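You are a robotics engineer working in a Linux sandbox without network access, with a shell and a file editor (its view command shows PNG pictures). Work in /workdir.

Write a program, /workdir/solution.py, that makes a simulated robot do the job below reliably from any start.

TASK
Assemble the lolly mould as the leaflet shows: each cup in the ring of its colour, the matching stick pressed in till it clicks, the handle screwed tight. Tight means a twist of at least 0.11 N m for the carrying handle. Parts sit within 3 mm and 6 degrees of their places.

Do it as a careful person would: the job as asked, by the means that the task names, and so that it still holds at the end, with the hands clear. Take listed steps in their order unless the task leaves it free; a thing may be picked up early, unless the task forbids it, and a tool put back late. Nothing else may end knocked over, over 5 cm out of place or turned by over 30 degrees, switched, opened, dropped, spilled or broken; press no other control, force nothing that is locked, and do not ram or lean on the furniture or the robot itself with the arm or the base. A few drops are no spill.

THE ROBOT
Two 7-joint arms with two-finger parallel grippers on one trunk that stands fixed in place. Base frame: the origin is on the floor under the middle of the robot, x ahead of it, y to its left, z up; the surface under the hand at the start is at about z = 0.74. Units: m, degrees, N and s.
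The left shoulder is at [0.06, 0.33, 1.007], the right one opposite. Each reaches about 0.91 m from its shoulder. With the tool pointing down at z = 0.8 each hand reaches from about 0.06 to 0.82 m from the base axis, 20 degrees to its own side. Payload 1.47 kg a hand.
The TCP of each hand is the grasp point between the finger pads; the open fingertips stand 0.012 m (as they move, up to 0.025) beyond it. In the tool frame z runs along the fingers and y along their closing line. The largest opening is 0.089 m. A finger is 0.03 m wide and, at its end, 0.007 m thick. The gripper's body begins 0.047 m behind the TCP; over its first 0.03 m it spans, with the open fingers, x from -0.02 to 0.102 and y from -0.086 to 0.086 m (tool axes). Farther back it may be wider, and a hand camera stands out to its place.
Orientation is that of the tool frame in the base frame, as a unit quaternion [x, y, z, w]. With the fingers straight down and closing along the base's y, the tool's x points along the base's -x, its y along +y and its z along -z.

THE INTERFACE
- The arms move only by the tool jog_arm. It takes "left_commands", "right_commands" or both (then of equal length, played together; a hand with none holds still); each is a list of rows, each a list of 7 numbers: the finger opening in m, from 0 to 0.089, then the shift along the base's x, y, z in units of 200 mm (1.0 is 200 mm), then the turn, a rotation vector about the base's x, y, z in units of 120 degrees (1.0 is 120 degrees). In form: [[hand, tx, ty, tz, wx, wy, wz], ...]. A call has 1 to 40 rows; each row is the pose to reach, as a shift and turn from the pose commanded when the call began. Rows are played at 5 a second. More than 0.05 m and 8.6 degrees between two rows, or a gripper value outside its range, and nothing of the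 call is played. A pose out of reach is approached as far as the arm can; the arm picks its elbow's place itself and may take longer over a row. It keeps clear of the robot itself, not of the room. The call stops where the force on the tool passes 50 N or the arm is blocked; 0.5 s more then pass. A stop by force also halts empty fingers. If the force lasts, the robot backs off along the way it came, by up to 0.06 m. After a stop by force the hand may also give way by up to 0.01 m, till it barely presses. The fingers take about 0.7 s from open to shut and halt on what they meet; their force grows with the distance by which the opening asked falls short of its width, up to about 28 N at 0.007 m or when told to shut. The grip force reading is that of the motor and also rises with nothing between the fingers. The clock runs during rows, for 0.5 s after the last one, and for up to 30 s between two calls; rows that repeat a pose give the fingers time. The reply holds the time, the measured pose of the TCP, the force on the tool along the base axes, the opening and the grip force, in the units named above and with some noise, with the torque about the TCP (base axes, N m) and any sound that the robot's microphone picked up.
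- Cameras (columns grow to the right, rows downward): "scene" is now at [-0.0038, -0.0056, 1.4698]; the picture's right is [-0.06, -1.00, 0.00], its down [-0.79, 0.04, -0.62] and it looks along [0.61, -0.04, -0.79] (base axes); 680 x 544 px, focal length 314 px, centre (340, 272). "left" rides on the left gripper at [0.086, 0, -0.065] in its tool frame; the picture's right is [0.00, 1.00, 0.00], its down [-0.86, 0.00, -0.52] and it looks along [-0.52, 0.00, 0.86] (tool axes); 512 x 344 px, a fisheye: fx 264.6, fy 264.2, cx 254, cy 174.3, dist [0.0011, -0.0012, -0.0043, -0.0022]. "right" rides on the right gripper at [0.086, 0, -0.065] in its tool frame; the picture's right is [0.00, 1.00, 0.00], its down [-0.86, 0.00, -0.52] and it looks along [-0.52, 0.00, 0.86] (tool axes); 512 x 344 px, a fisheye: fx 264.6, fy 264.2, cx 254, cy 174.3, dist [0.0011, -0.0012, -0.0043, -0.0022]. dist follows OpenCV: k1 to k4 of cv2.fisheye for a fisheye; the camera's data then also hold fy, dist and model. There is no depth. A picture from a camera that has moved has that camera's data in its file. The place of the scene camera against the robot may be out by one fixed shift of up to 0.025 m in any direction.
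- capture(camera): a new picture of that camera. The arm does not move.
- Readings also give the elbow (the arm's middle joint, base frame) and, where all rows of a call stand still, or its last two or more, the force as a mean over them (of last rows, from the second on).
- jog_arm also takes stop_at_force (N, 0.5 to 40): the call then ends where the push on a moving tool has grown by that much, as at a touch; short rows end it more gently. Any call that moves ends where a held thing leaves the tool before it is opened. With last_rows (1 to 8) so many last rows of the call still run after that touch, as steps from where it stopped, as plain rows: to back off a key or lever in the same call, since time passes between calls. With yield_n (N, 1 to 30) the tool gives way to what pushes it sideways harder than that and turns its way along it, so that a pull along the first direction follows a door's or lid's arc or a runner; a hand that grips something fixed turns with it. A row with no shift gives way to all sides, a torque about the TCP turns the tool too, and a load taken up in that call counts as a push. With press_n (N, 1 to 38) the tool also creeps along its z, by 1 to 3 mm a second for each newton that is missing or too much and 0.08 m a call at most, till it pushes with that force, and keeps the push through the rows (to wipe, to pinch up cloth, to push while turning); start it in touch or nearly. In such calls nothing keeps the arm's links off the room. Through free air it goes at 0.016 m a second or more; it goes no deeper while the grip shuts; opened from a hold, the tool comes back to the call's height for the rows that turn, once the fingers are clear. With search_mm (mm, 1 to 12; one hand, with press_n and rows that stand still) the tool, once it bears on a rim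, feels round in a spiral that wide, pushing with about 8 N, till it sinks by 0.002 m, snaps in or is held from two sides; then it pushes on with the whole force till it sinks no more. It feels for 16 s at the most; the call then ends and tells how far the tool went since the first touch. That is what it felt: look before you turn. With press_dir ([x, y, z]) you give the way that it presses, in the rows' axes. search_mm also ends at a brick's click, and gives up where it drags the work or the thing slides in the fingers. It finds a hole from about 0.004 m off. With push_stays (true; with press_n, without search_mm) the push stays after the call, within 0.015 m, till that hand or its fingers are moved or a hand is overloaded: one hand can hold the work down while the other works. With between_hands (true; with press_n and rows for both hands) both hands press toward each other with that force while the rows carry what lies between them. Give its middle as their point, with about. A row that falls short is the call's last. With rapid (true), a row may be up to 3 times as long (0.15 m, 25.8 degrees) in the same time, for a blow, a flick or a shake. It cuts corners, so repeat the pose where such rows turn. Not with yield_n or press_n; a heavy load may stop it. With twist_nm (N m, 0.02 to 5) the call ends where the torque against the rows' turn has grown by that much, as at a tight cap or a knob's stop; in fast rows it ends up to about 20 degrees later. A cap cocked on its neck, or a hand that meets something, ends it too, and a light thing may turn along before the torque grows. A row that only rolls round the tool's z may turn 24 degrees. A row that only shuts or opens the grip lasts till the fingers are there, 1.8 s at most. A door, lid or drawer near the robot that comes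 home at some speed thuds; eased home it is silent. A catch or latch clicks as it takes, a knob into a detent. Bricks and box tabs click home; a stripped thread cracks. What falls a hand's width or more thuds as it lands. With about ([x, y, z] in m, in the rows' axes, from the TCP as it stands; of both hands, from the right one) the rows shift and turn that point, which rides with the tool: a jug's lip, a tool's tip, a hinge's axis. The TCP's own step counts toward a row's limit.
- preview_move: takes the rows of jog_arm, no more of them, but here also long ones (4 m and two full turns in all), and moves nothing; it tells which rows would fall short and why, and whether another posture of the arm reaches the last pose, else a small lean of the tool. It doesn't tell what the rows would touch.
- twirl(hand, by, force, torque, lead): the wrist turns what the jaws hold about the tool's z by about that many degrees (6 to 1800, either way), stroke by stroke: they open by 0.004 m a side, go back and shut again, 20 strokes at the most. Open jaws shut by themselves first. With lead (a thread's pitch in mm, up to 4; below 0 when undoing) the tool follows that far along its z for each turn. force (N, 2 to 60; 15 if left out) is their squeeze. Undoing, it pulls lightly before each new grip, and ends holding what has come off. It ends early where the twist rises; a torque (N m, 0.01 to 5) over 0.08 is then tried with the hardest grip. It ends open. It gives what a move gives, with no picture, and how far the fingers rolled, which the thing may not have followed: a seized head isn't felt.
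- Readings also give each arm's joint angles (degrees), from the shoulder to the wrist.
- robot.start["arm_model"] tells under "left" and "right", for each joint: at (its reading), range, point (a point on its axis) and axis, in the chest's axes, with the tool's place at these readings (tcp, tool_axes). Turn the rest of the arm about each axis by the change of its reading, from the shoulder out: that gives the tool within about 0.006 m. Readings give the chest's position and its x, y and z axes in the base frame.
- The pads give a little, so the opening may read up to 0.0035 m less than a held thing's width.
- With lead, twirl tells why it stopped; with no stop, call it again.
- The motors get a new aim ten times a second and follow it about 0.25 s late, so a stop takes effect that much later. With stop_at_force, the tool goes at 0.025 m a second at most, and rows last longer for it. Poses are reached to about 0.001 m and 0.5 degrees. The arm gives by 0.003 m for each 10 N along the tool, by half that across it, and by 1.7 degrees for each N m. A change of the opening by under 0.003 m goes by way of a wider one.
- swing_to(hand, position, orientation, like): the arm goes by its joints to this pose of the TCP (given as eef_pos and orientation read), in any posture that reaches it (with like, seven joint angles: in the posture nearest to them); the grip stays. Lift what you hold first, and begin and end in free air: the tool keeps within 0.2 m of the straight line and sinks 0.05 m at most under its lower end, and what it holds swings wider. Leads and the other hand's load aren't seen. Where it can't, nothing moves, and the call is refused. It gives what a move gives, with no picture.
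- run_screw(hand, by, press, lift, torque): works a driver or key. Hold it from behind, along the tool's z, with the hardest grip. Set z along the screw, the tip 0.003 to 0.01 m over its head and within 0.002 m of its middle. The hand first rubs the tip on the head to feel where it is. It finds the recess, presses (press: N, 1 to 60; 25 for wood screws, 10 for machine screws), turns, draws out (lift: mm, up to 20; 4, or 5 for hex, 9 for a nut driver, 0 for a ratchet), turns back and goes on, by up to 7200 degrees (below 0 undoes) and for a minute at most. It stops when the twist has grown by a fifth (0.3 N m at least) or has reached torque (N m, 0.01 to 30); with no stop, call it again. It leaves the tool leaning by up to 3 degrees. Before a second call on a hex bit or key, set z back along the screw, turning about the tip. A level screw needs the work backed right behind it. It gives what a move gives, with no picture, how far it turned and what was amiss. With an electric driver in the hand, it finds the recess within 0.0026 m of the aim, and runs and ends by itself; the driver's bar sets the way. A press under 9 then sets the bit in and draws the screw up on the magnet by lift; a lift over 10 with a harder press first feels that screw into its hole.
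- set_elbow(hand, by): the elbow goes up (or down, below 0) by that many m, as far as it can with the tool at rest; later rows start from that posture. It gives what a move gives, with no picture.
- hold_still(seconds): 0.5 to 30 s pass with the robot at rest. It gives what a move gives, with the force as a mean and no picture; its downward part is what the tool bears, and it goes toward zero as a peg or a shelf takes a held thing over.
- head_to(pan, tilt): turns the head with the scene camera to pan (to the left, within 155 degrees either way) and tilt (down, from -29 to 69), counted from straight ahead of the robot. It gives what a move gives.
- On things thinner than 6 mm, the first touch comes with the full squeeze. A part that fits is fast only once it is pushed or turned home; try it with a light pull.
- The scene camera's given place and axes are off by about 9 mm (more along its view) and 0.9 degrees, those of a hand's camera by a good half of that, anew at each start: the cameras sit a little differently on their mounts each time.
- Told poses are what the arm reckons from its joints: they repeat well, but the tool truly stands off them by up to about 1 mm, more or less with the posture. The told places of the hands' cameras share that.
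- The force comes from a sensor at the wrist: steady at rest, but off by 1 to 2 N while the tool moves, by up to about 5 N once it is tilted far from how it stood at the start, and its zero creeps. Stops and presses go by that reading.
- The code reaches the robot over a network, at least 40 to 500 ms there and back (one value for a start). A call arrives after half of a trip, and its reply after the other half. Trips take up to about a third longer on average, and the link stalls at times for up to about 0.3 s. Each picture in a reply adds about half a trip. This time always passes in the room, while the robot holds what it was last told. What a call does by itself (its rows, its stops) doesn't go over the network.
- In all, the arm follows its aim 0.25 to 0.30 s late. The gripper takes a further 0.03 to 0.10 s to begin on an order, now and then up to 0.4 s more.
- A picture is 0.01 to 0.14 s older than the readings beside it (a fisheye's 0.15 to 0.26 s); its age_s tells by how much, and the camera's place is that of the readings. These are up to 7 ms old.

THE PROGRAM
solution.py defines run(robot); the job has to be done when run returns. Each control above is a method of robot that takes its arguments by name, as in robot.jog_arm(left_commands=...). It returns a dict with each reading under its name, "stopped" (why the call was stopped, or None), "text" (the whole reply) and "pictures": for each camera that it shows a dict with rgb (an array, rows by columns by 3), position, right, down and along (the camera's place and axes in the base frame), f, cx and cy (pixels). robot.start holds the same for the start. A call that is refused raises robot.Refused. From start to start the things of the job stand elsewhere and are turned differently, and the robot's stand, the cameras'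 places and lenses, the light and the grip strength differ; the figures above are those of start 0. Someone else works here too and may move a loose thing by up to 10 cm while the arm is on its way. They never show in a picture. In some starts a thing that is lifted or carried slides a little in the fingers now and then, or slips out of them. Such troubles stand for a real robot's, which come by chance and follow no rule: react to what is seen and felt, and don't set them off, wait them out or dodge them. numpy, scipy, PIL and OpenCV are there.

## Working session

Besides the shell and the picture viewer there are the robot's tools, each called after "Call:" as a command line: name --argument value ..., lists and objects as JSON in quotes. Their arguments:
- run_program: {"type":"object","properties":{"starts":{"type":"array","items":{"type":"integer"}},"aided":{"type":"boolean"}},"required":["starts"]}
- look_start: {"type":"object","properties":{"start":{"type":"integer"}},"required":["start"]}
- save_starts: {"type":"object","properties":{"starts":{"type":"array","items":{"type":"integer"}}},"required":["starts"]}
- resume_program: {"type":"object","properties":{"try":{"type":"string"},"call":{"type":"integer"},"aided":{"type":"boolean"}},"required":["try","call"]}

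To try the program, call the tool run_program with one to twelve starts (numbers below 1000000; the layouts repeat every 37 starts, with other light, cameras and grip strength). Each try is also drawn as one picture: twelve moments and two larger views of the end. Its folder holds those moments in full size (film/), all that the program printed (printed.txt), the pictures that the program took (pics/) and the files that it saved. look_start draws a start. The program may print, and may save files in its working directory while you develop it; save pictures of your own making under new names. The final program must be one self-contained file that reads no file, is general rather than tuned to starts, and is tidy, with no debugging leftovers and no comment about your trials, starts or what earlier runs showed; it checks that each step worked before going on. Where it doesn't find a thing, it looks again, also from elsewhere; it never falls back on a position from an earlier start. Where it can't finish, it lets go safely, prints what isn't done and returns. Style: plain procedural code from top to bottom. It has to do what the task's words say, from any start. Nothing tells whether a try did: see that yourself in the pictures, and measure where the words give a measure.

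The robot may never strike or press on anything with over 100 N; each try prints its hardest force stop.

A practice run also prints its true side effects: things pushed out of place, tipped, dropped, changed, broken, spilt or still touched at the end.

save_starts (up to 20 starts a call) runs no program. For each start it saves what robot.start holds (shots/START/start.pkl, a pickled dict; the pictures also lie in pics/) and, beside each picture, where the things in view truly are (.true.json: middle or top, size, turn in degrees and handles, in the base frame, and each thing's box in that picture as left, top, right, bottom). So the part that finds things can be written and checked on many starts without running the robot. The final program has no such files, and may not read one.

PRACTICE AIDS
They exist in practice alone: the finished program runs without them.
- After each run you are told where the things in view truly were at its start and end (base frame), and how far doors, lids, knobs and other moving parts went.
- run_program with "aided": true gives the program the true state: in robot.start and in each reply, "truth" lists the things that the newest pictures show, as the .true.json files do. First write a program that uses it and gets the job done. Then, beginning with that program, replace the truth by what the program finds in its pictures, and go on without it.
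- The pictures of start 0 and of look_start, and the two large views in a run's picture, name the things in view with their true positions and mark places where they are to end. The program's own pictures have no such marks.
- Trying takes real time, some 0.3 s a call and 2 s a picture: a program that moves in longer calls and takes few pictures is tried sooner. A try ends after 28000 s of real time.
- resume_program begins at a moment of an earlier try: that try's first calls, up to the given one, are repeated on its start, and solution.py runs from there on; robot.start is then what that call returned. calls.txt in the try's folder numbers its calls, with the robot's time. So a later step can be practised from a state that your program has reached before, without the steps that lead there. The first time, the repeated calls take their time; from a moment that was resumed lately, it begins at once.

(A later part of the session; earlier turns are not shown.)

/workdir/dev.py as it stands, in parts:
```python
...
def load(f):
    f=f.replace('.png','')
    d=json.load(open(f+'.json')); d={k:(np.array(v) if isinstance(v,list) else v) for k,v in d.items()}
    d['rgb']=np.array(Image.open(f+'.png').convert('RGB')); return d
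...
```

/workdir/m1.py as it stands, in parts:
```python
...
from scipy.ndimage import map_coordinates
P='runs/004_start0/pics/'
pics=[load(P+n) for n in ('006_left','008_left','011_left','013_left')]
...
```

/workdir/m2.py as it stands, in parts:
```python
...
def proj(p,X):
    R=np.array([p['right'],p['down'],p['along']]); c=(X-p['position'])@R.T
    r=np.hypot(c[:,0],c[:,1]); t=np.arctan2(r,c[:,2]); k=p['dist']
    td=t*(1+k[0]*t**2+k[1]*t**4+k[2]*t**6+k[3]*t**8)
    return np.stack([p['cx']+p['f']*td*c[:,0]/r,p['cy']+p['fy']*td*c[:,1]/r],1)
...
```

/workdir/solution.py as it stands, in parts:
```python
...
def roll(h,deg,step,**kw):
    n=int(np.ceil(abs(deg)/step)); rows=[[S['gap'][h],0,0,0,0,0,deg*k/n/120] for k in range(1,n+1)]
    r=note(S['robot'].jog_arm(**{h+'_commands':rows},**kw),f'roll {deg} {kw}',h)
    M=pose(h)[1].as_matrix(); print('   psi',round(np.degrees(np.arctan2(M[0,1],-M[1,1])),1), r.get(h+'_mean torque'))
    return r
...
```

View /workdir/v/a.png

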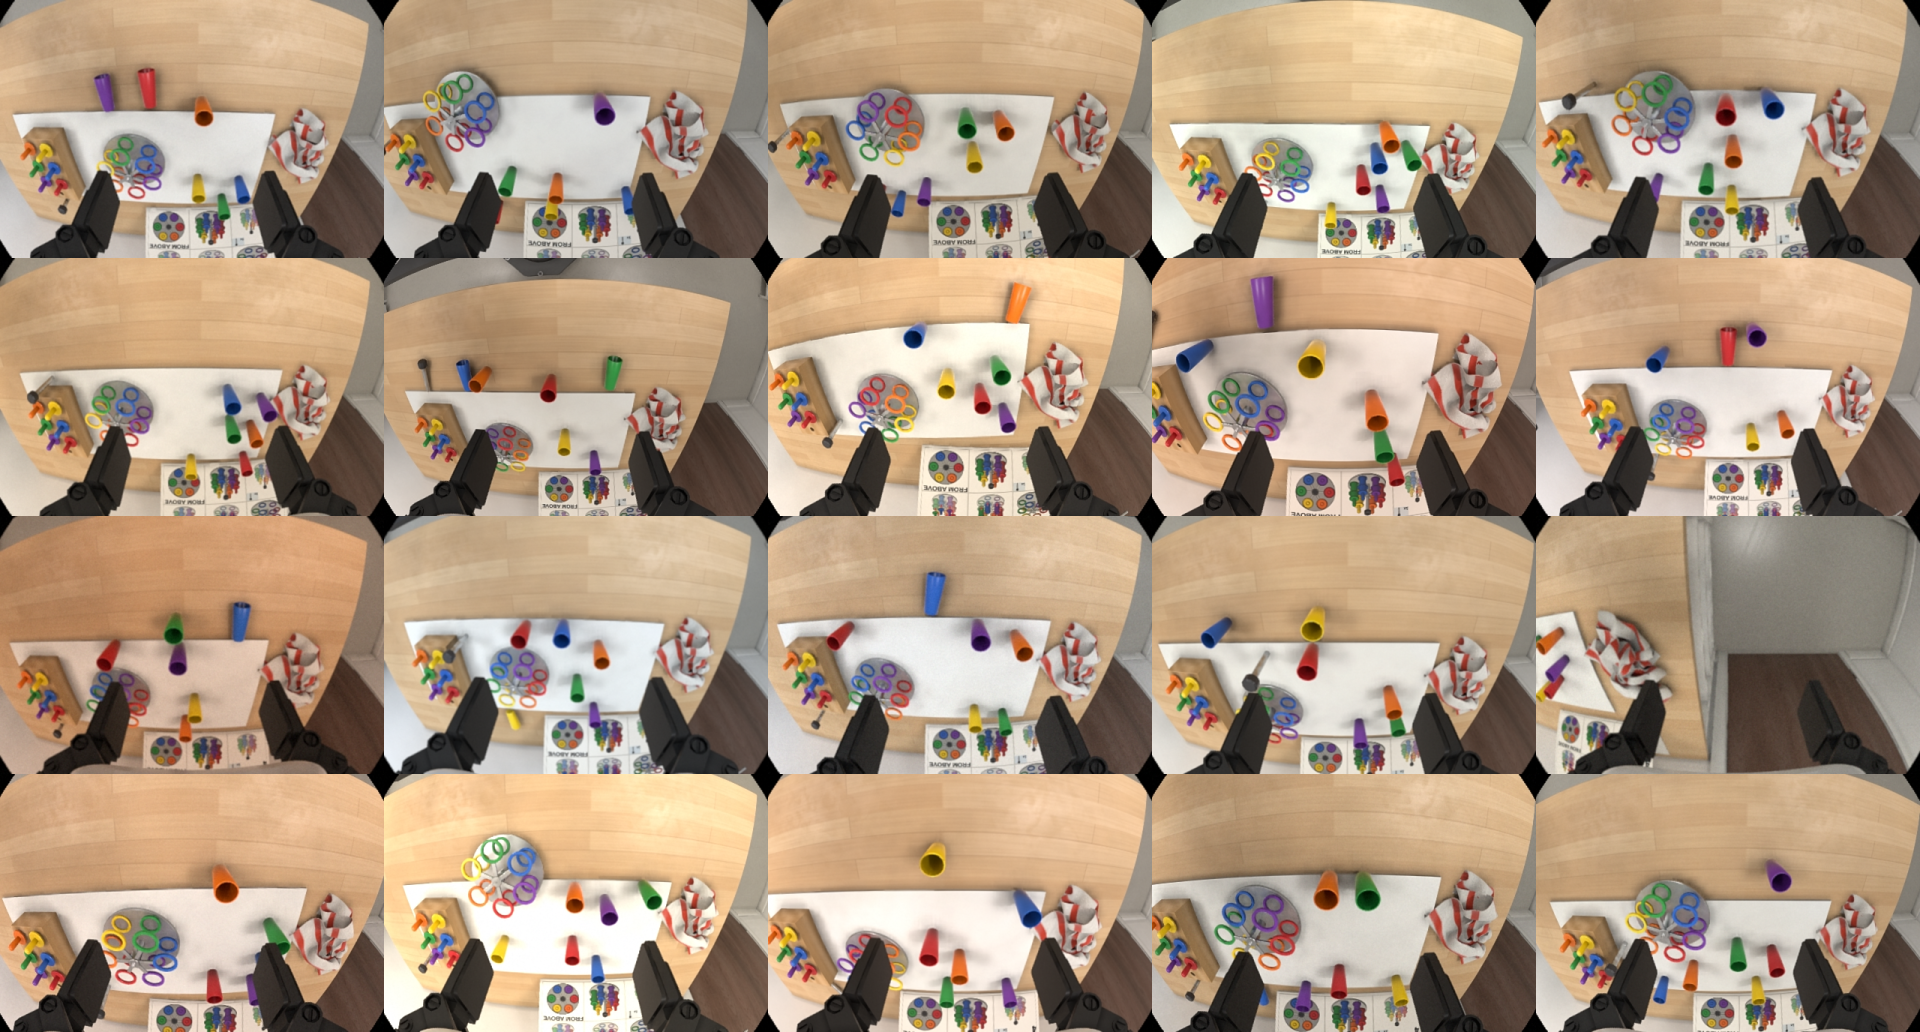

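```bash
cd /workdir
mkdir -p src; cat > src/a_head.py <<'E'
"""Assemble the lolly mould: cups into their rings, sticks into their cups, handle onto its stud.

Units are metres, degrees and newtons in the robot's base frame. A thing's pose is a pair
(origin, axes); the third column of the axes is the thing's own upward axis.
"""
import cv2
import numpy as np
from scipy import ndimage
from scipy.spatial.transform import Rotation

HANDS = ("left", "right")
COLOURS = ("red", "orange", "yellow", "green", "blue", "purple")  # clockwise round the stand
UP = np.array([0.0, 0.0, 1.0])

# Hue, half-width of the hue band and least saturation of each plastic after white balance.
PAINT = {"red": (-1, 12, 0.42), "orange": (22, 10, 0.58), "yellow": (49, 11, 0.50),
         "green": (130, 35, 0.28), "blue": (220, 22, 0.32), "purple": (275, 26, 0.28)}

TABLE_Z = 0.74
BOARD_Z = 0.748
BOARD_HALF = (0.16, 0.37)

# The parts are turned shapes. A profile lists (radius, height) corners anticlockwise.
STAND_RADIUS = 0.085
RING_CIRCLE = 0.0605
CUP_SEAT = 0.008
RING_TOP = 0.064
STUD_TOP = 0.077
UPPER_RING = ((0.018, 0.058), (0.024, 0.058), (0.024, RING_TOP), (0.018, RING_TOP))
LOWER_RING = ((0.0145, CUP_SEAT), (0.0195, CUP_SEAT), (0.0195, 0.012), (0.0145, 0.012))
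CUP_HEIGHT = 0.08
CUP = ((0, 0), (0.013, 0), (0.018, CUP_HEIGHT), (0, CUP_HEIGHT))
STICK = ((0, -0.051), (0.003, -0.051), (0.003, 0), (0.016, 0), (0.016, 0.005), (0.021, 0.005),
         (0.021, 0.009), (0.0078, 0.009), (0.0078, 0.0432), (0.0068, 0.0471), (0.0039, 0.05),
         (0, 0.051))
ROD = ((0, 0), (0.0062, 0), (0.0062, 0.088), (0, 0.088))
KNOB = ((0, 0.088), (0.011, 0.088), (0.015, 0.091), (0.015, 0.105), (0.012, 0.108), (0, 0.108))


# ---------------------------------------------------------------- geometry

def unit(vector):
    return vector / np.linalg.norm(vector)


def spin(vector):
    """Rotation matrix for a rotation vector in radians."""
    return Rotation.from_rotvec(vector).as_matrix()


def heading(angle):
    """Level unit vector that points `angle` degrees to the left of straight ahead."""
    return np.array([np.cos(np.radians(angle)), np.sin(np.radians(angle)), 0.0])


def bearing(vector):
    return np.degrees(np.arctan2(vector[1], vector[0]))


def wrap(angle):
    return (angle + 180) % 360 - 180


def angle_between(a, b):
    return np.degrees(np.arccos(np.clip(np.dot(unit(a), unit(b)), -1, 1)))


def axes_along(axis):
    """Some right-handed axes whose third one is `axis`."""
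    axis = unit(np.asarray(axis, float))
    first = unit(np.cross([0, 1.0, 0] if abs(axis[2]) > 0.7 else UP, axis))
    return np.column_stack([first, np.cross(axis, first), axis])


def compose(outer, inner):
    return outer[0] + outer[1] @ inner[0], outer[1] @ inner[1]


def relative(outer, pose):
    """`pose` as seen from the frame `outer`."""
    return outer[1].T @ (pose[0] - outer[0]), outer[1].T @ pose[1]


def along(pose, height):
    """The point `height` up a thing's own axis."""
    return pose[0] + height * pose[1][:, 2]


def ramp(value, low, high):
    return np.clip((value - low) / (high - low), 0, 1)


def ring_offset(colour):
    return RING_CIRCLE * heading(-60 * COLOURS.index(colour))


def pieces(name):
    """The turned pieces of a thing, each as (look, offset, profile)."""
    if name == "stand":
        return [(colour, ring_offset(colour), ring)
                for colour in COLOURS for ring in (UPPER_RING, LOWER_RING)]
    if name == "handle":
        return [("black", np.zeros(3), KNOB), ("steel", np.zeros(3), ROD)]
    colour, kind = name.split()
    return [(colour, np.zeros(3), CUP if kind == "cup" else STICK)]


E
cat > src/b_vision.py <<'E'
# ---------------------------------------------------------------- pictures

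def colour_cast(rgb):
    """The camera's tint, taken from the whitest things in its picture."""
    pixels = rgb.reshape(-1, 3).astype(np.float32)
    weakest = pixels.min(axis=1)
    unclipped = pixels.max(axis=1) < 254
    chosen = unclipped & (weakest >= np.percentile(weakest[unclipped], 90))
    white = np.median(pixels[chosen], axis=0)
    return white / white.max()


def look_maps(rgb):
    """For each look, how much each pixel of a white-balanced picture has it, from 0 to 1."""
    hue, saturation, value = cv2.split(cv2.cvtColor(cv2.GaussianBlur(rgb, (0, 0), 0.6),
                                                    cv2.COLOR_RGB2HSV))
    maps = {}
    for colour, (middle, width, least) in PAINT.items():
        maps[colour] = (ramp(abs(wrap(hue - middle)), width + 3, width - 3)
                        * ramp(saturation, least - 0.1, least + 0.1)
                        * ramp(saturation * value, 0.05, 0.11))
    maps["black"] = ramp(value, 0.56, 0.40) * ramp(saturation * value, 0.13, 0.07)
    maps["white"] = ramp(saturation, 0.22, 0.12) * ramp(value, 0.4, 0.55)
    return maps


def make_view(picture, camera):
    """A picture with its look maps; `camera` holds that camera's tint and mounting error."""
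    rgb = picture["rgb"].astype(np.float32) / camera["cast"]
    rgb = (rgb / np.percentile(rgb.max(axis=2), 85)).astype(np.float32)
    told = np.column_stack([picture["right"], picture["down"], picture["along"]])
    return {"rgb": rgb, "maps": look_maps(rgb), "camera": camera,
            "told": (np.array(picture["position"], float), told),
            "focal": np.array([picture["f"], picture["fy"]]),
            "centre": np.array([picture["cx"], picture["cy"]]),
            "dist": np.array(picture["dist"], float)}


def eye(view):
    """The camera's pose, corrected for its mounting error."""
    error = view["camera"]["error"]
    return compose(view["told"], (error[:3], spin(error[3:])))


def project(view, points):
    """Pixels of points in a fisheye picture, and which of them fall inside it."""
    origin, axes = eye(view)
    local = (points - origin) @ axes
    side = np.hypot(local[..., 0], local[..., 1]) + 1e-9
    off_axis = np.arctan2(side, local[..., 2])
    square = np.minimum(off_axis, 1.3) ** 2
    k1, k2, k3, k4 = view["dist"]
    bent = off_axis * (1 + square * (k1 + square * (k2 + square * (k3 + square * k4))))
    pixels = view["centre"] + view["focal"] * local[..., :2] * (bent / side)[..., None]
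    rows, columns = view["rgb"].shape[:2]
    inside = ((off_axis < 1.04) & (pixels[..., 0] > 3) & (pixels[..., 0] < columns - 4)
              & (pixels[..., 1] > 3) & (pixels[..., 1] < rows - 4))
    return pixels, inside


def sample(image, pixels):
    """Interpolated values of an image at a two-dimensional array of pixels."""
    return cv2.remap(image, pixels.astype(np.float32), None, cv2.INTER_LINEAR,
                     borderMode=cv2.BORDER_REPLICATE)


# ---------------------------------------------------------------- fitting shapes to edges

def outline(profile, viewpoint, spacing):
    """Points on the silhouette of a turned shape and their outward normals, in its own frame."""
    corners = np.array(profile, float)
    sides = np.roll(corners, -1, axis=0) - corners
    facing = np.column_stack([sides[:, 1], -sides[:, 0]]) / np.hypot(*sides.T)[:, None]
    points, normals, tags = [], [], []
    for i, (radius, height) in enumerate(corners):
        before, after = facing[i - 1], facing[i]
        if radius > 0 and before[0] * after[1] > before[1] * after[0]:
            turn = np.linspace(0, 2 * np.pi, int(2 * np.pi * radius / spacing) + 6, endpoint=False)
            outward = np.column_stack([np.cos(turn), np.sin(turn), 0 * turn])
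            rim = radius * outward + height * UP
            first, second = (n[0] * outward + n[1] * UP for n in (before, after))
            seen = [((viewpoint - rim) * n).sum(axis=1)[:, None] for n in (first, second)]
            on_edge = (seen[0] * seen[1] < 0)[:, 0]
            points.append(rim[on_edge])
            normals.append((abs(seen[1]) * first + abs(seen[0]) * second)[on_edge])
            tags += [f"v{i}"] * on_edge.sum()
        if abs(after[0]) < 0.1 or radius + corners[(i + 1) % len(corners), 0] == 0:
            continue
        cosine = ((radius + sides[i, 0] / sides[i, 1] * (viewpoint[2] - height))
                  / (np.hypot(*viewpoint[:2]) + 1e-9))
        if abs(cosine) < 1:
            count = int(np.hypot(*sides[i]) / spacing) + 1
            line = corners[i] + sides[i] * ((np.arange(count) + 0.5) / count)[:, None]
            for sign in (-1, 1):
                outward = heading(bearing(viewpoint) + sign * np.degrees(np.arccos(cosine)))
                points.append(line[:, :1] * outward + line[:, 1:] * UP)
                normals.append(np.tile(after[0] * outward + after[1] * UP, (count, 1)))
                tags += [f"s{i}"] * count
    normals = np.vstack(normals)
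    return np.vstack(points), normals / np.linalg.norm(normals, axis=1)[:, None], tags


def edge_offsets(view, look, pixels, directions, reach):
    """How many pixels out the nearest edge of that look lies, and how clear it is (0 to 1)."""
    steps = np.arange(-reach - 3, reach + 3.01, 0.5)
    lines = pixels[:, None] + directions[:, None] * steps[:, None]
    slope = -ndimage.gaussian_filter1d(sample(view["rgb"], lines), 1.2, axis=1, order=1)
    middle = slice(6, -6)
    if look == "steel":
        change = np.linalg.norm(slope, axis=2)
        clear = ramp(change, 0.006, 0.03)[:, middle]
    else:
        have = sample(view["maps"][look], lines)
        clear = np.maximum(have[:, 2:-10], have[:, 4:-8]) - np.minimum(have[:, 8:-4], have[:, 10:-2])
        change = np.linalg.norm(slope, axis=2)
    peak = (change[:, middle] >= change[:, 5:-7]) & (change[:, middle] > change[:, 7:-5])
    merit = peak * clear * np.sqrt(change[:, middle]) / (1 + (steps[middle] / reach) ** 2)
    best = merit.argmax(axis=1)
    row = np.arange(len(best))
    low, top, high = (change[row, best + 6 + k] for k in (-1, 0, 1))
    offsets = steps[best + 6] + 0.25 * (high - low) / np.maximum(2 * top - low - high, 1e-6)
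    found = merit[row, best] > 0
    return np.where(found, offsets, 0), found * ramp(clear[row, best], 0.15, 0.6)


def match(name, pose, view, reach):
    """A thing's outline against one picture: points, normals, pixels per metre, offsets, clarity."""
    origin, axes = pose
    viewpoint = axes.T @ (eye(view)[0] - origin)
    spacing = 2.5 * np.linalg.norm(viewpoint - 0.05 * UP) / view["focal"][0]
    found = [(np.zeros((0, 3)), np.zeros((0, 3)), np.zeros(0), np.zeros(0), np.zeros(0), np.zeros(0))]
    for k, (look, offset, profile) in enumerate(pieces(name)):
        points, normals, tags = outline(profile, viewpoint - offset, spacing)
        tags = np.array([f"{k % 2}{t}" for t in tags])
        points, normals = origin + (points + offset) @ axes.T, normals @ axes.T
        pixels, inside = project(view, points)
        if "fingers" in view:
            inside &= sample(view["fingers"], pixels[None])[0] < 0.5
        if inside.any():
            points, normals, pixels = points[inside], normals[inside], pixels[inside]
            shift = (project(view, points + 1e-4 * normals)[0] - pixels) / 1e-4
            scale = np.linalg.norm(shift, axis=1)
            found.append((points, normals, scale,
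                          *edge_offsets(view, look, pixels, shift / scale[:, None], reach), tags[inside]))
    return [np.concatenate(column) for column in zip(*found)]


def support(name, pose, views):
    """The share of a thing's outline that the pictures bear out."""
    matches = [match(name, pose, view, 2) for view in views]
    good = sum((clear * ramp(abs(offsets), 1.6, 0.8)).sum() for *_, offsets, clear, _ in matches)
    return good / (10 + sum(len(found[0]) for found in matches))


def fit(name, pose, views, play, reaches=(8, 6, 4, 3, 2, 2), calibrate=False):
    """Move a thing's pose until its outline lies on the pictures' edges.

    `play` tells how far the given pose may be out: along the base's x, y, z (m) and about them
    (degrees). With `calibrate` the cameras' mounting errors are fitted as well.
    """
    cameras = list({id(v["camera"]): v["camera"] for v in views}.values()) if calibrate else []
    mounting = [0.004] * 3 + [0.008] * 3
    stiffness = np.r_[play[:3], np.radians(play[3:]), 0.03, mounting * len(cameras)] ** -2.0
    pivot = along(pose, 0.04)
    first = relative((pivot, np.eye(3)), pose)
    state = np.concatenate([np.zeros(7)] + [camera["error"] for camera in cameras])
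    for reach in reaches:
        rows, offsets, clear = [], [], []
        for view in views:
            points, normals, scale, offset, clarity, _ = match(name, pose, view, reach)
            row = np.zeros((len(points), len(state)))
            row[:, :3] = normals
            row[:, 3:6] = np.cross(points - pivot - state[:3], normals)
            origin, axes = eye(view)
            for k, camera in enumerate(cameras):
                if view["camera"] is camera:
                    row[:, 7 + 6 * k:10 + 6 * k] = -normals @ axes
                    row[:, 10 + 6 * k:13 + 6 * k] = -np.cross(points - origin, normals) @ axes
            row *= scale[:, None]
            row[:, 6] = 1  # blur makes all edges seem a little farther out or in
            rows.append(row)
            offsets.append(offset - state[6])
            clear.append(clarity)
        rows, offsets, clear = np.vstack(rows), np.concatenate(offsets), np.concatenate(clear)
        step = np.zeros(len(state))
        for tolerance in np.geomspace(reach, max(0.6, reach / 5), 4):
            weights = clear / (1 + ((offsets - rows @ step) / tolerance) ** 2) ** 2
            weighted = rows.T * weights
            step = np.linalg.solve(weighted @ rows + np.diag(stiffness),
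                                   weighted @ offsets - stiffness * state)
        state += step
        pose = compose((pivot + state[:3], spin(state[3:6])), first)
        for k, camera in enumerate(cameras):
            camera["error"] = state[7 + 6 * k:13 + 6 * k].copy()
    fit.state = state
    return pose


E
cat >> dev.py <<'E'
def src(*names):
    g={}
    exec('\n'.join(open(f).read() for f in sorted(glob.glob('/workdir/src/*.py')) if not names or f.split('/')[-1][0] in names),g)
    return g
def draw(g,view,things,scale=3,reach=2,box=None):
    im=cv2.resize(np.clip(view['rgb']*220,0,255).astype(np.uint8),None,fx=scale,fy=scale,interpolation=cv2.INTER_CUBIC)
    for n,pose in things:
        m=g['match'](n,pose,view,reach)
        if not len(m[0]): continue
        uv=g['project'](view,m[0])[0]
        for (u,v),o,c in zip(uv,m[3],m[4]):
            cv2.circle(im,(int((u+.5)*scale*8),int((v+.5)*scale*8)),8,(0,255,255) if c>.3 and abs(o)<1 else (255,0,255),-1,cv2.LINE_AA,3)
    if box: im=im[box[1]*scale:box[3]*scale,box[0]*scale:box[2]*scale]
    return im
def tile(ims,cols,out):
    h=max(i.shape[0] for i in ims); w=max(i.shape[1] for i in ims)
    W=np.zeros((h*((len(ims)+cols-1)//cols),w*min(cols,len(ims)),3),np.uint8)
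    for k,i in enumerate(ims): W[k//cols*h:k//cols*h+i.shape[0],k%cols*w:k%cols*w+i.shape[1]]=i
    Image.fromarray(W).save(out)
E
cat > m3.py <<'E'
from dev import *
import time
globals().update(src('a','b')); g=globals()
np.set_printoptions(precision=4,suppress=True,linewidth=150)
cams={h:{'cast':colour_cast(load(f'runs/004_start0/pics/000_{h}')['rgb']),'error':np.zeros(6)} for h in HANDS}
def V(*fs): return [make_view(load(glob.glob('runs/'+f.replace('/','_start0/pics/')+'*.png')[0]),cams['left' if 'left' in glob.glob('runs/'+f.replace('/','_start0/pics/')+'*.png')[0] else 'right']) for f in fs]
def report(name,pose,views):
    M=[match(name,pose,v,2) for v in views]; M=[np.concatenate(c) for c in zip(*M)]
    s=''
    for t in sorted(set(M[5])):
        k=(M[5]==t)&(M[4]>.5)
        if k.sum()>5: s+=f" {t}:{np.median(M[3][k]/M[2][k])*1000:+.2f}mm/{np.median(M[3][k]):+.2f}px({k.sum()}/{(M[5]==t).sum()})"
    print(name,'at',pose[0],'axis',pose[1][:,2],'sup',round(support(name,pose,views),2),'\n   ',s)
views=V('004/006','004/008','004/011','004/013','006/005','006/007','006/011','006/015','004/017','004/019','004/022','007/012','007/015','007/022','006/041')
pose=(np.array([.637,-.02,.748]),spin(np.radians(80)*UP))
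t=time.time()
pose=fit('stand',pose,views,[.01,.01,.01,2,2,5],reaches=(12,10,8,6,4,3,2,2),calibrate=True); print(time.time()-t,fit.state)
report('stand',pose,views); print(bearing(pose[1][:,0]))
for v in views:
    p=fit('stand',pose,[v],[.01,.01,.0003,.1,.1,5],reaches=(3,2,2)); print('   ',(p[0]-pose[0])*1000,round(support('stand',p,[v]),2),fit.state[6].round(2))
tile([draw(g,views[k],[('stand',pose)],2) for k in (1,2,6,11)],2,'v/a.png')
I=np.eye(3)
for n,o,fs in (('blue cup',[.592,.134,.748],('004/006','004/011','006/005','006/007','004/019')),('orange cup',[.427,.001,.74],('004/013','004/019','004/022','006/007')),
   ('yellow stick',[.551,-.223,.81],('004/017','007/004','007/009','004/011')),('green stick',[.611,-.287,.81],('004/017','006/028','006/031','007/004')),('handle',[.459,-.133,.74],('004/013','004/019','004/022','007/004','006/015'))):
    vs=V(*fs); p=fit(n,(np.array(o),I),vs,[.01,.01,.0002,.1,.1,.1]); report(n,p,vs)
    if 'green' in n: a=[draw(g,v,[(n,p)],4,box=(280,130,460,300)) for v in vs[1:3]]
    if n=='handle': tile(a+[draw(g,v,[(n,p)],4,box=(180,80,360,300)) for v in vs[1:3]],4,'v/b.png')
E
python3 m3.py
```

```text
1.1920902729034424 [-0.0012 -0.0004 -0.0003  0.0001  0.0054 -0.0018 -0.1947 -0.0024 -0.0025 -0.0008  0.0023  0.0036 -0.0037  0.0045  0.0061  0.0072 -0.0045 -0.0014
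 -0.0083]
stand at [ 0.6356 -0.0204  0.7477] axis [ 0.0054 -0.0001  1.    ] sup 0.55 
     0s1:-0.55mm/-0.74px(425/503) 0s3:+0.46mm/+0.61px(296/507) 0v0:-0.10mm/-0.12px(1925/2416) 0v1:-0.82mm/-1.00px(1653/2406) 0v2:-0.50mm/-0.63px(2790/3243) 0v3:-0.05mm/-0.07px(1354/1921) 1s1:+0.84mm/+0.84px(261/410) 1s3:-0.04mm/-0.05px(264/403) 1v0:-0.32mm/-0.32px(1328/2100) 1v1:+0.45mm/+0.44px(1462/2237) 1v2:+0.95mm/+1.03px(1750/2840) 1v3:-0.41mm/-0.47px(1043/1759)
79.89547608507154
    [ 0.5605 -0.2818 -0.8101] 0.67 -0.08
    [ 0.4594 -0.1255 -1.3776] 0.57 -0.11
    [-0.1649 -0.1684  0.335 ] 0.58 -0.03
    [0.1837 0.1046 0.0356] 0.65 -0.01
    [-0.2118 -0.7171 -0.3376] 0.65 -0.03
    [ 0.4263 -0.536   0.073 ] 0.45 -0.01
    [ 0.3761 -0.2646  0.7055] 0.43 -0.01
    [-0.054   0.1465 -0.4207] 0.59 -0.08
    [ 0.3785  0.2164 -0.124 ] 0.7 -0.04
    [0.1233 1.3219 0.0309] 0.46 -0.02
    [ 1.2764 -0.0369 -0.4993] 0.38 -0.0
    [ 0.0332 -0.0018 -0.2314] 0.64 -0.06
    [-0.1833  0.19   -0.3695] 0.61 -0.06
    [-0.2174  0.4193 -0.3797] 0.61 -0.05
    [ 0.445  -0.0656 -0.0061] 0.59 -0.02
blue cup at [0.59   0.1336 0.7477] axis [ 0.0002 -0.0009  1.    ] sup 0.78 
     0s1:-0.28mm/-0.31px(343/366) 0v1:-0.58mm/-0.54px(43/91) 0v2:-0.28mm/-0.38px(158/158)
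orange cup at [0.4245 0.0004 0.7398] axis [-0.      0.0003  1.    ] sup 0.83 
     0s1:-0.14mm/-0.20px(331/332) 0v1:-0.35mm/-0.45px(68/81) 0v2:-0.17mm/-0.30px(134/142)
yellow stick at [ 0.5505 -0.2232  0.8103] axis [ 0.0004 -0.0003  1.    ] sup 0.33 
     0s5:+0.01mm/+0.01px(20/20) 0s7:-0.20mm/-0.25px(39/147) 0s8:+0.45mm/+0.63px(20/20) 0s9:+1.26mm/+1.55px(10/11) 0v3:+0.38mm/+0.45px(32/108) 0v5:-0.43mm/-0.53px(110/130) 0v6:-0.05mm/-0.07px(128/173) 0v8:+0.23mm/+0.38px(10/12) 0v9:+0.56mm/+0.92px(33/33)
green stick at [ 0.6105 -0.2874  0.8105] axis [ 0.0004 -0.0005  1.    ] sup 0.46 
     0s1:-0.13mm/-0.16px(7/252) 0s5:+0.07mm/+0.10px(23/24) 0s7:-0.24mm/-0.40px(86/170) 0s8:+0.28mm/+0.50px(24/24) 0s9:+0.56mm/+0.93px(18/18) 0v10:+0.41mm/+0.69px(15/15) 0v3:+0.02mm/+0.03px(76/121) 0v5:-0.13mm/-0.20px(136/152) 0v6:-0.09mm/-0.12px(133/191) 0v8:+0.05mm/+0.08px(12/12) 0v9:+0.47mm/+0.67px(33/33)
handle at [ 0.4573 -0.133   0.74  ] axis [0.0013 0.0005 1.    ] sup 0.54 
     0s1:+0.20mm/+0.25px(16/16) 0s2:-0.35mm/-0.58px(73/76) 0s3:-0.09mm/-0.12px(16/16) 0v1:+0.10mm/+0.16px(20/33) 0v2:-0.32mm/-0.49px(39/79) 0v3:+0.09mm/+0.16px(78/80) 0v4:+0.28mm/+0.36px(48/48) 1s1:+0.60mm/+0.82px(342/448) 1v1:+0.41mm/+0.53px(55/59)
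```

View /workdir/v/a.png

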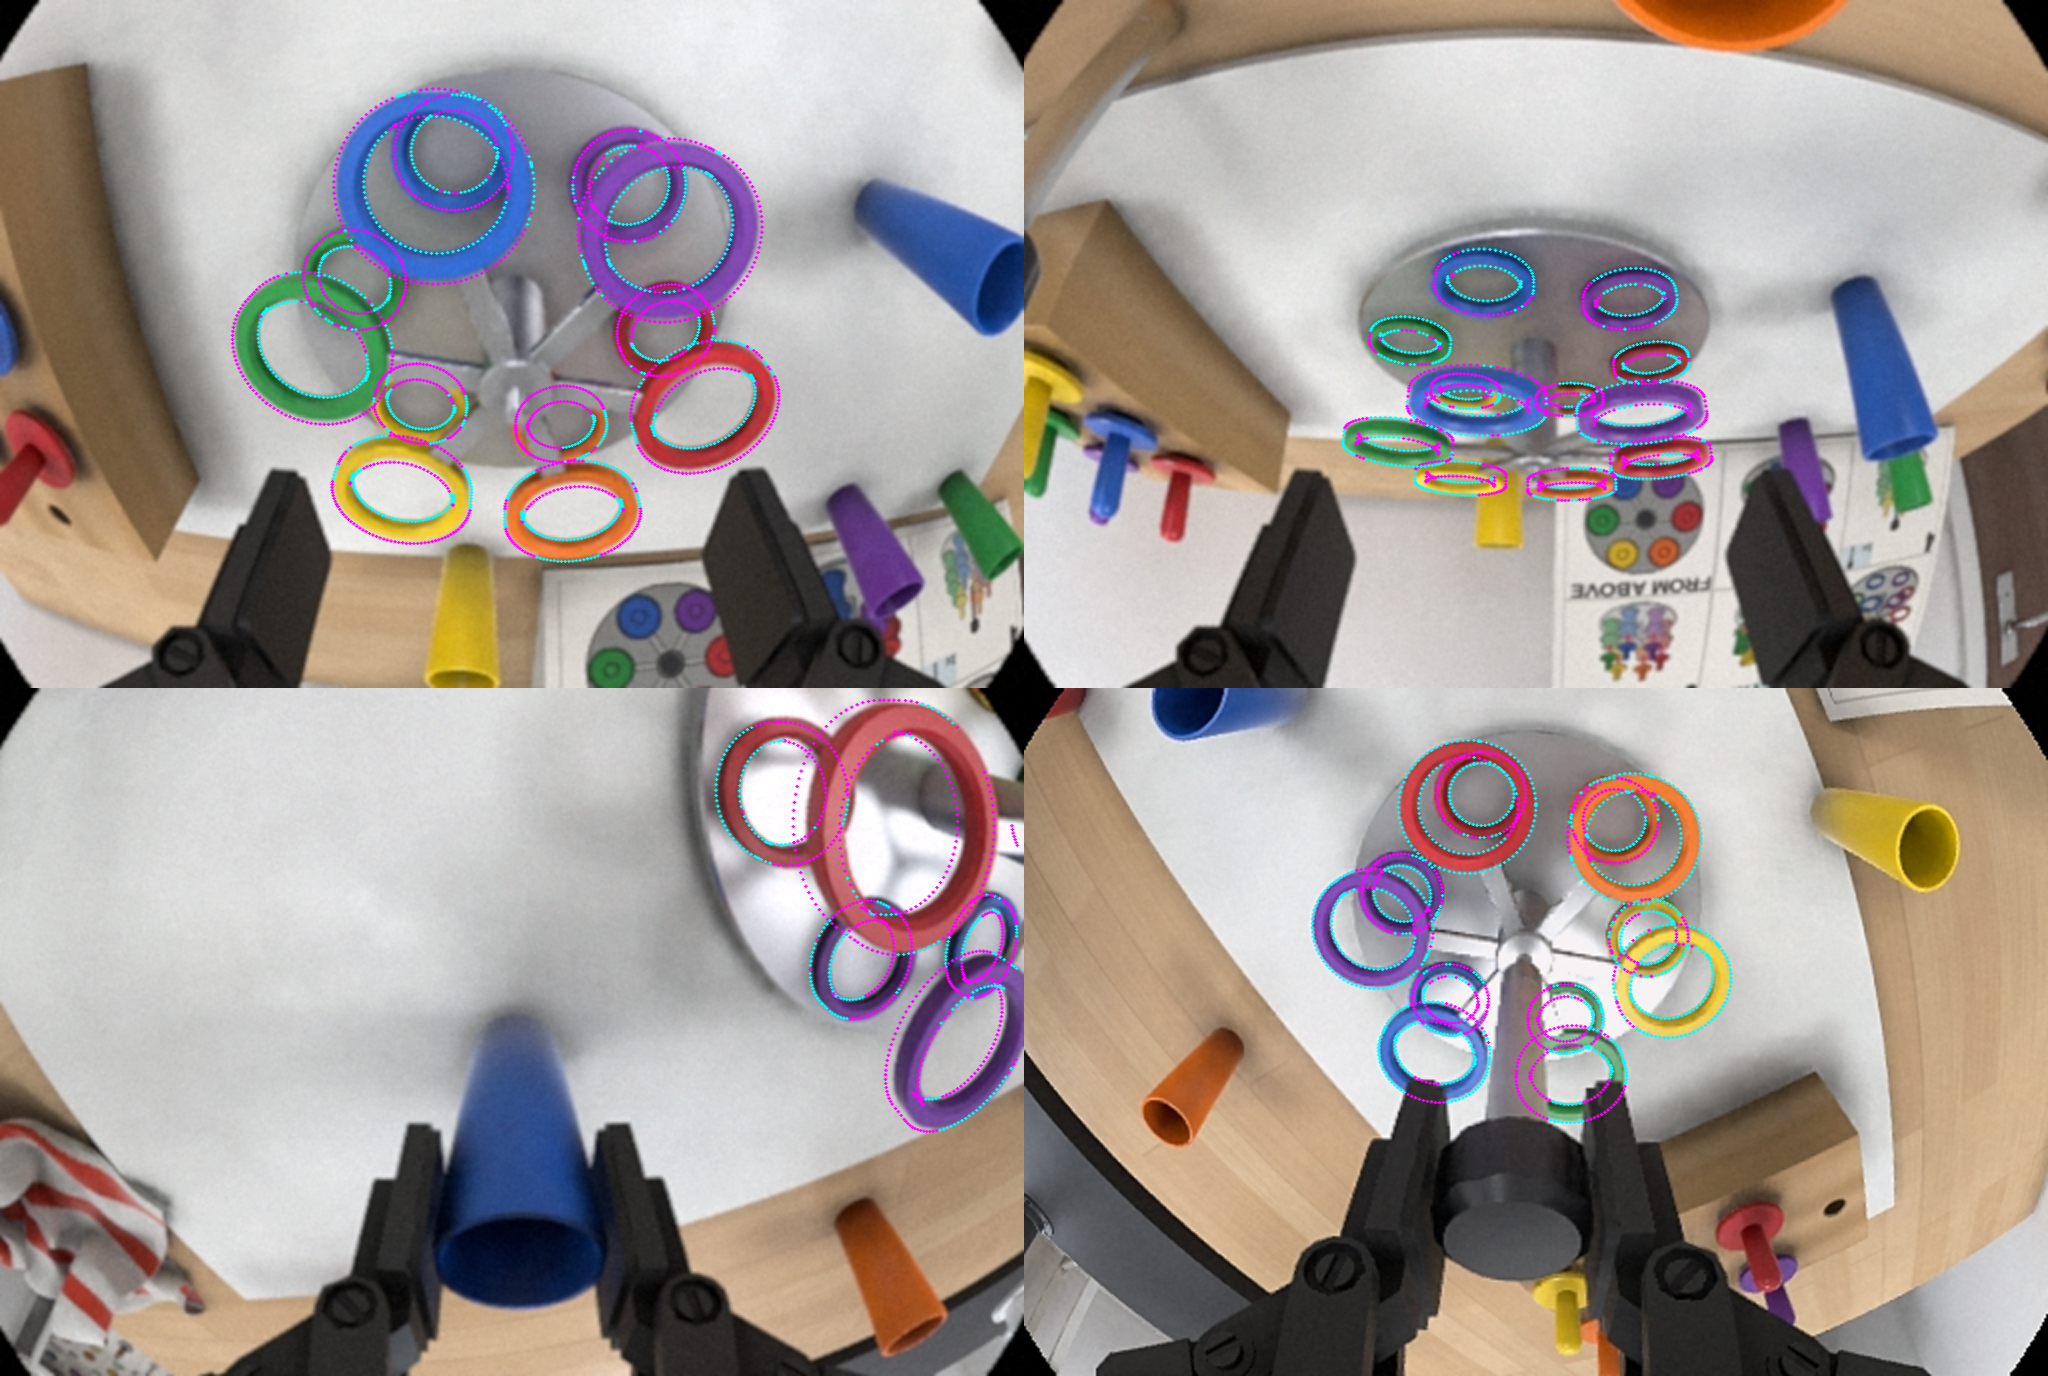

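```bash
cd /workdir; ls; cat src/a_head.py
```

```text
dev.py
e1.py
e2.py
e3.py
m1.py
m2.py
m3.py
mont.py
pics
pr.sh
runs
shots
solution.py
src
start0
tab.py
v
xlib.py
"""Assemble the lolly mould: cups into their rings, sticks into their cups, handle onto its stud.

Units are metres, degrees and newtons in the robot's base frame. A thing's pose is a pair
(origin, axes); the third column of the axes is the thing's own upward axis.
"""
import cv2
import numpy as np
from scipy import ndimage
from scipy.spatial.transform import Rotation

HANDS = ("left", "right")
COLOURS = ("red", "orange", "yellow", "green", "blue", "purple")  # clockwise round the stand
UP = np.array([0.0, 0.0, 1.0])

# Hue, half-width of the hue band and least saturation of each plastic after white balance.
PAINT = {"red": (-1, 12, 0.42), "orange": (22, 10, 0.58), "yellow": (49, 11, 0.50),
         "green": (130, 35, 0.28), "blue": (220, 22, 0.32), "purple": (275, 26, 0.28)}

TABLE_Z = 0.74
BOARD_Z = 0.748
BOARD_HALF = (0.16, 0.37)

# The parts are turned shapes. A profile lists (radius, height) corners anticlockwise.
STAND_RADIUS = 0.085
RING_CIRCLE = 0.0605
CUP_SEAT = 0.008
RING_TOP = 0.064
STUD_TOP = 0.077
UPPER_RING = ((0.018, 0.058), (0.024, 0.058), (0.024, RING_TOP), (0.018, RING_TOP))
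LOWER_RING = ((0.0145, CUP_SEAT), (0.0195, CUP_SEAT), (0.0195, 0.012), (0.0145, 0.012))
CUP_HEIGHT = 0.08
CUP = ((0, 0), (0.013, 0), (0.018, CUP_HEIGHT), (0, CUP_HEIGHT))
STICK = ((0, -0.051), (0.003, -0.051), (0.003, 0), (0.016, 0), (0.016, 0.005), (0.021, 0.005),
         (0.021, 0.009), (0.0078, 0.009), (0.0078, 0.0432), (0.0068, 0.0471), (0.0039, 0.05),
         (0, 0.051))
ROD = ((0, 0), (0.0062, 0), (0.0062, 0.088), (0, 0.088))
KNOB = ((0, 0.088), (0.011, 0.088), (0.015, 0.091), (0.015, 0.105), (0.012, 0.108), (0, 0.108))


# ---------------------------------------------------------------- geometry

def unit(vector):
    return vector / np.linalg.norm(vector)


def spin(vector):
    """Rotation matrix for a rotation vector in radians."""
    return Rotation.from_rotvec(vector).as_matrix()


def heading(angle):
    """Level unit vector that points `angle` degrees to the left of straight ahead."""
    return np.array([np.cos(np.radians(angle)), np.sin(np.radians(angle)), 0.0])


def bearing(vector):
    return np.degrees(np.arctan2(vector[1], vector[0]))


def wrap(angle):
    return (angle + 180) % 360 - 180


def angle_between(a, b):
    return np.degrees(np.arccos(np.clip(np.dot(unit(a), unit(b)), -1, 1)))


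def axes_along(axis):
    """Some right-handed axes whose third one is `axis`."""
    axis = unit(np.asarray(axis, float))
    first = unit(np.cross([0, 1.0, 0] if abs(axis[2]) > 0.7 else UP, axis))
    return np.column_stack([first, np.cross(axis, first), axis])


def compose(outer, inner):
    return outer[0] + outer[1] @ inner[0], outer[1] @ inner[1]


def relative(outer, pose):
    """`pose` as seen from the frame `outer`."""
    return outer[1].T @ (pose[0] - outer[0]), outer[1].T @ pose[1]


def along(pose, height):
    """The point `height` up a thing's own axis."""
    return pose[0] + height * pose[1][:, 2]


def ramp(value, low, high):
    return np.clip((value - low) / (high - low), 0, 1)


def ring_offset(colour):
    return RING_CIRCLE * heading(-60 * COLOURS.index(colour))


def pieces(name):
    """The turned pieces of a thing, each as (look, offset, profile)."""
    if name == "stand":
        return [(colour, ring_offset(colour), ring)
                for colour in COLOURS for ring in (UPPER_RING, LOWER_RING)]
    if name == "handle":
        return [("black", np.zeros(3), KNOB), ("steel", np.zeros(3), ROD)]
    colour, kind = name.split()
    return [(colour, np.zeros(3), CUP if kind == "cup" else STICK)]
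```

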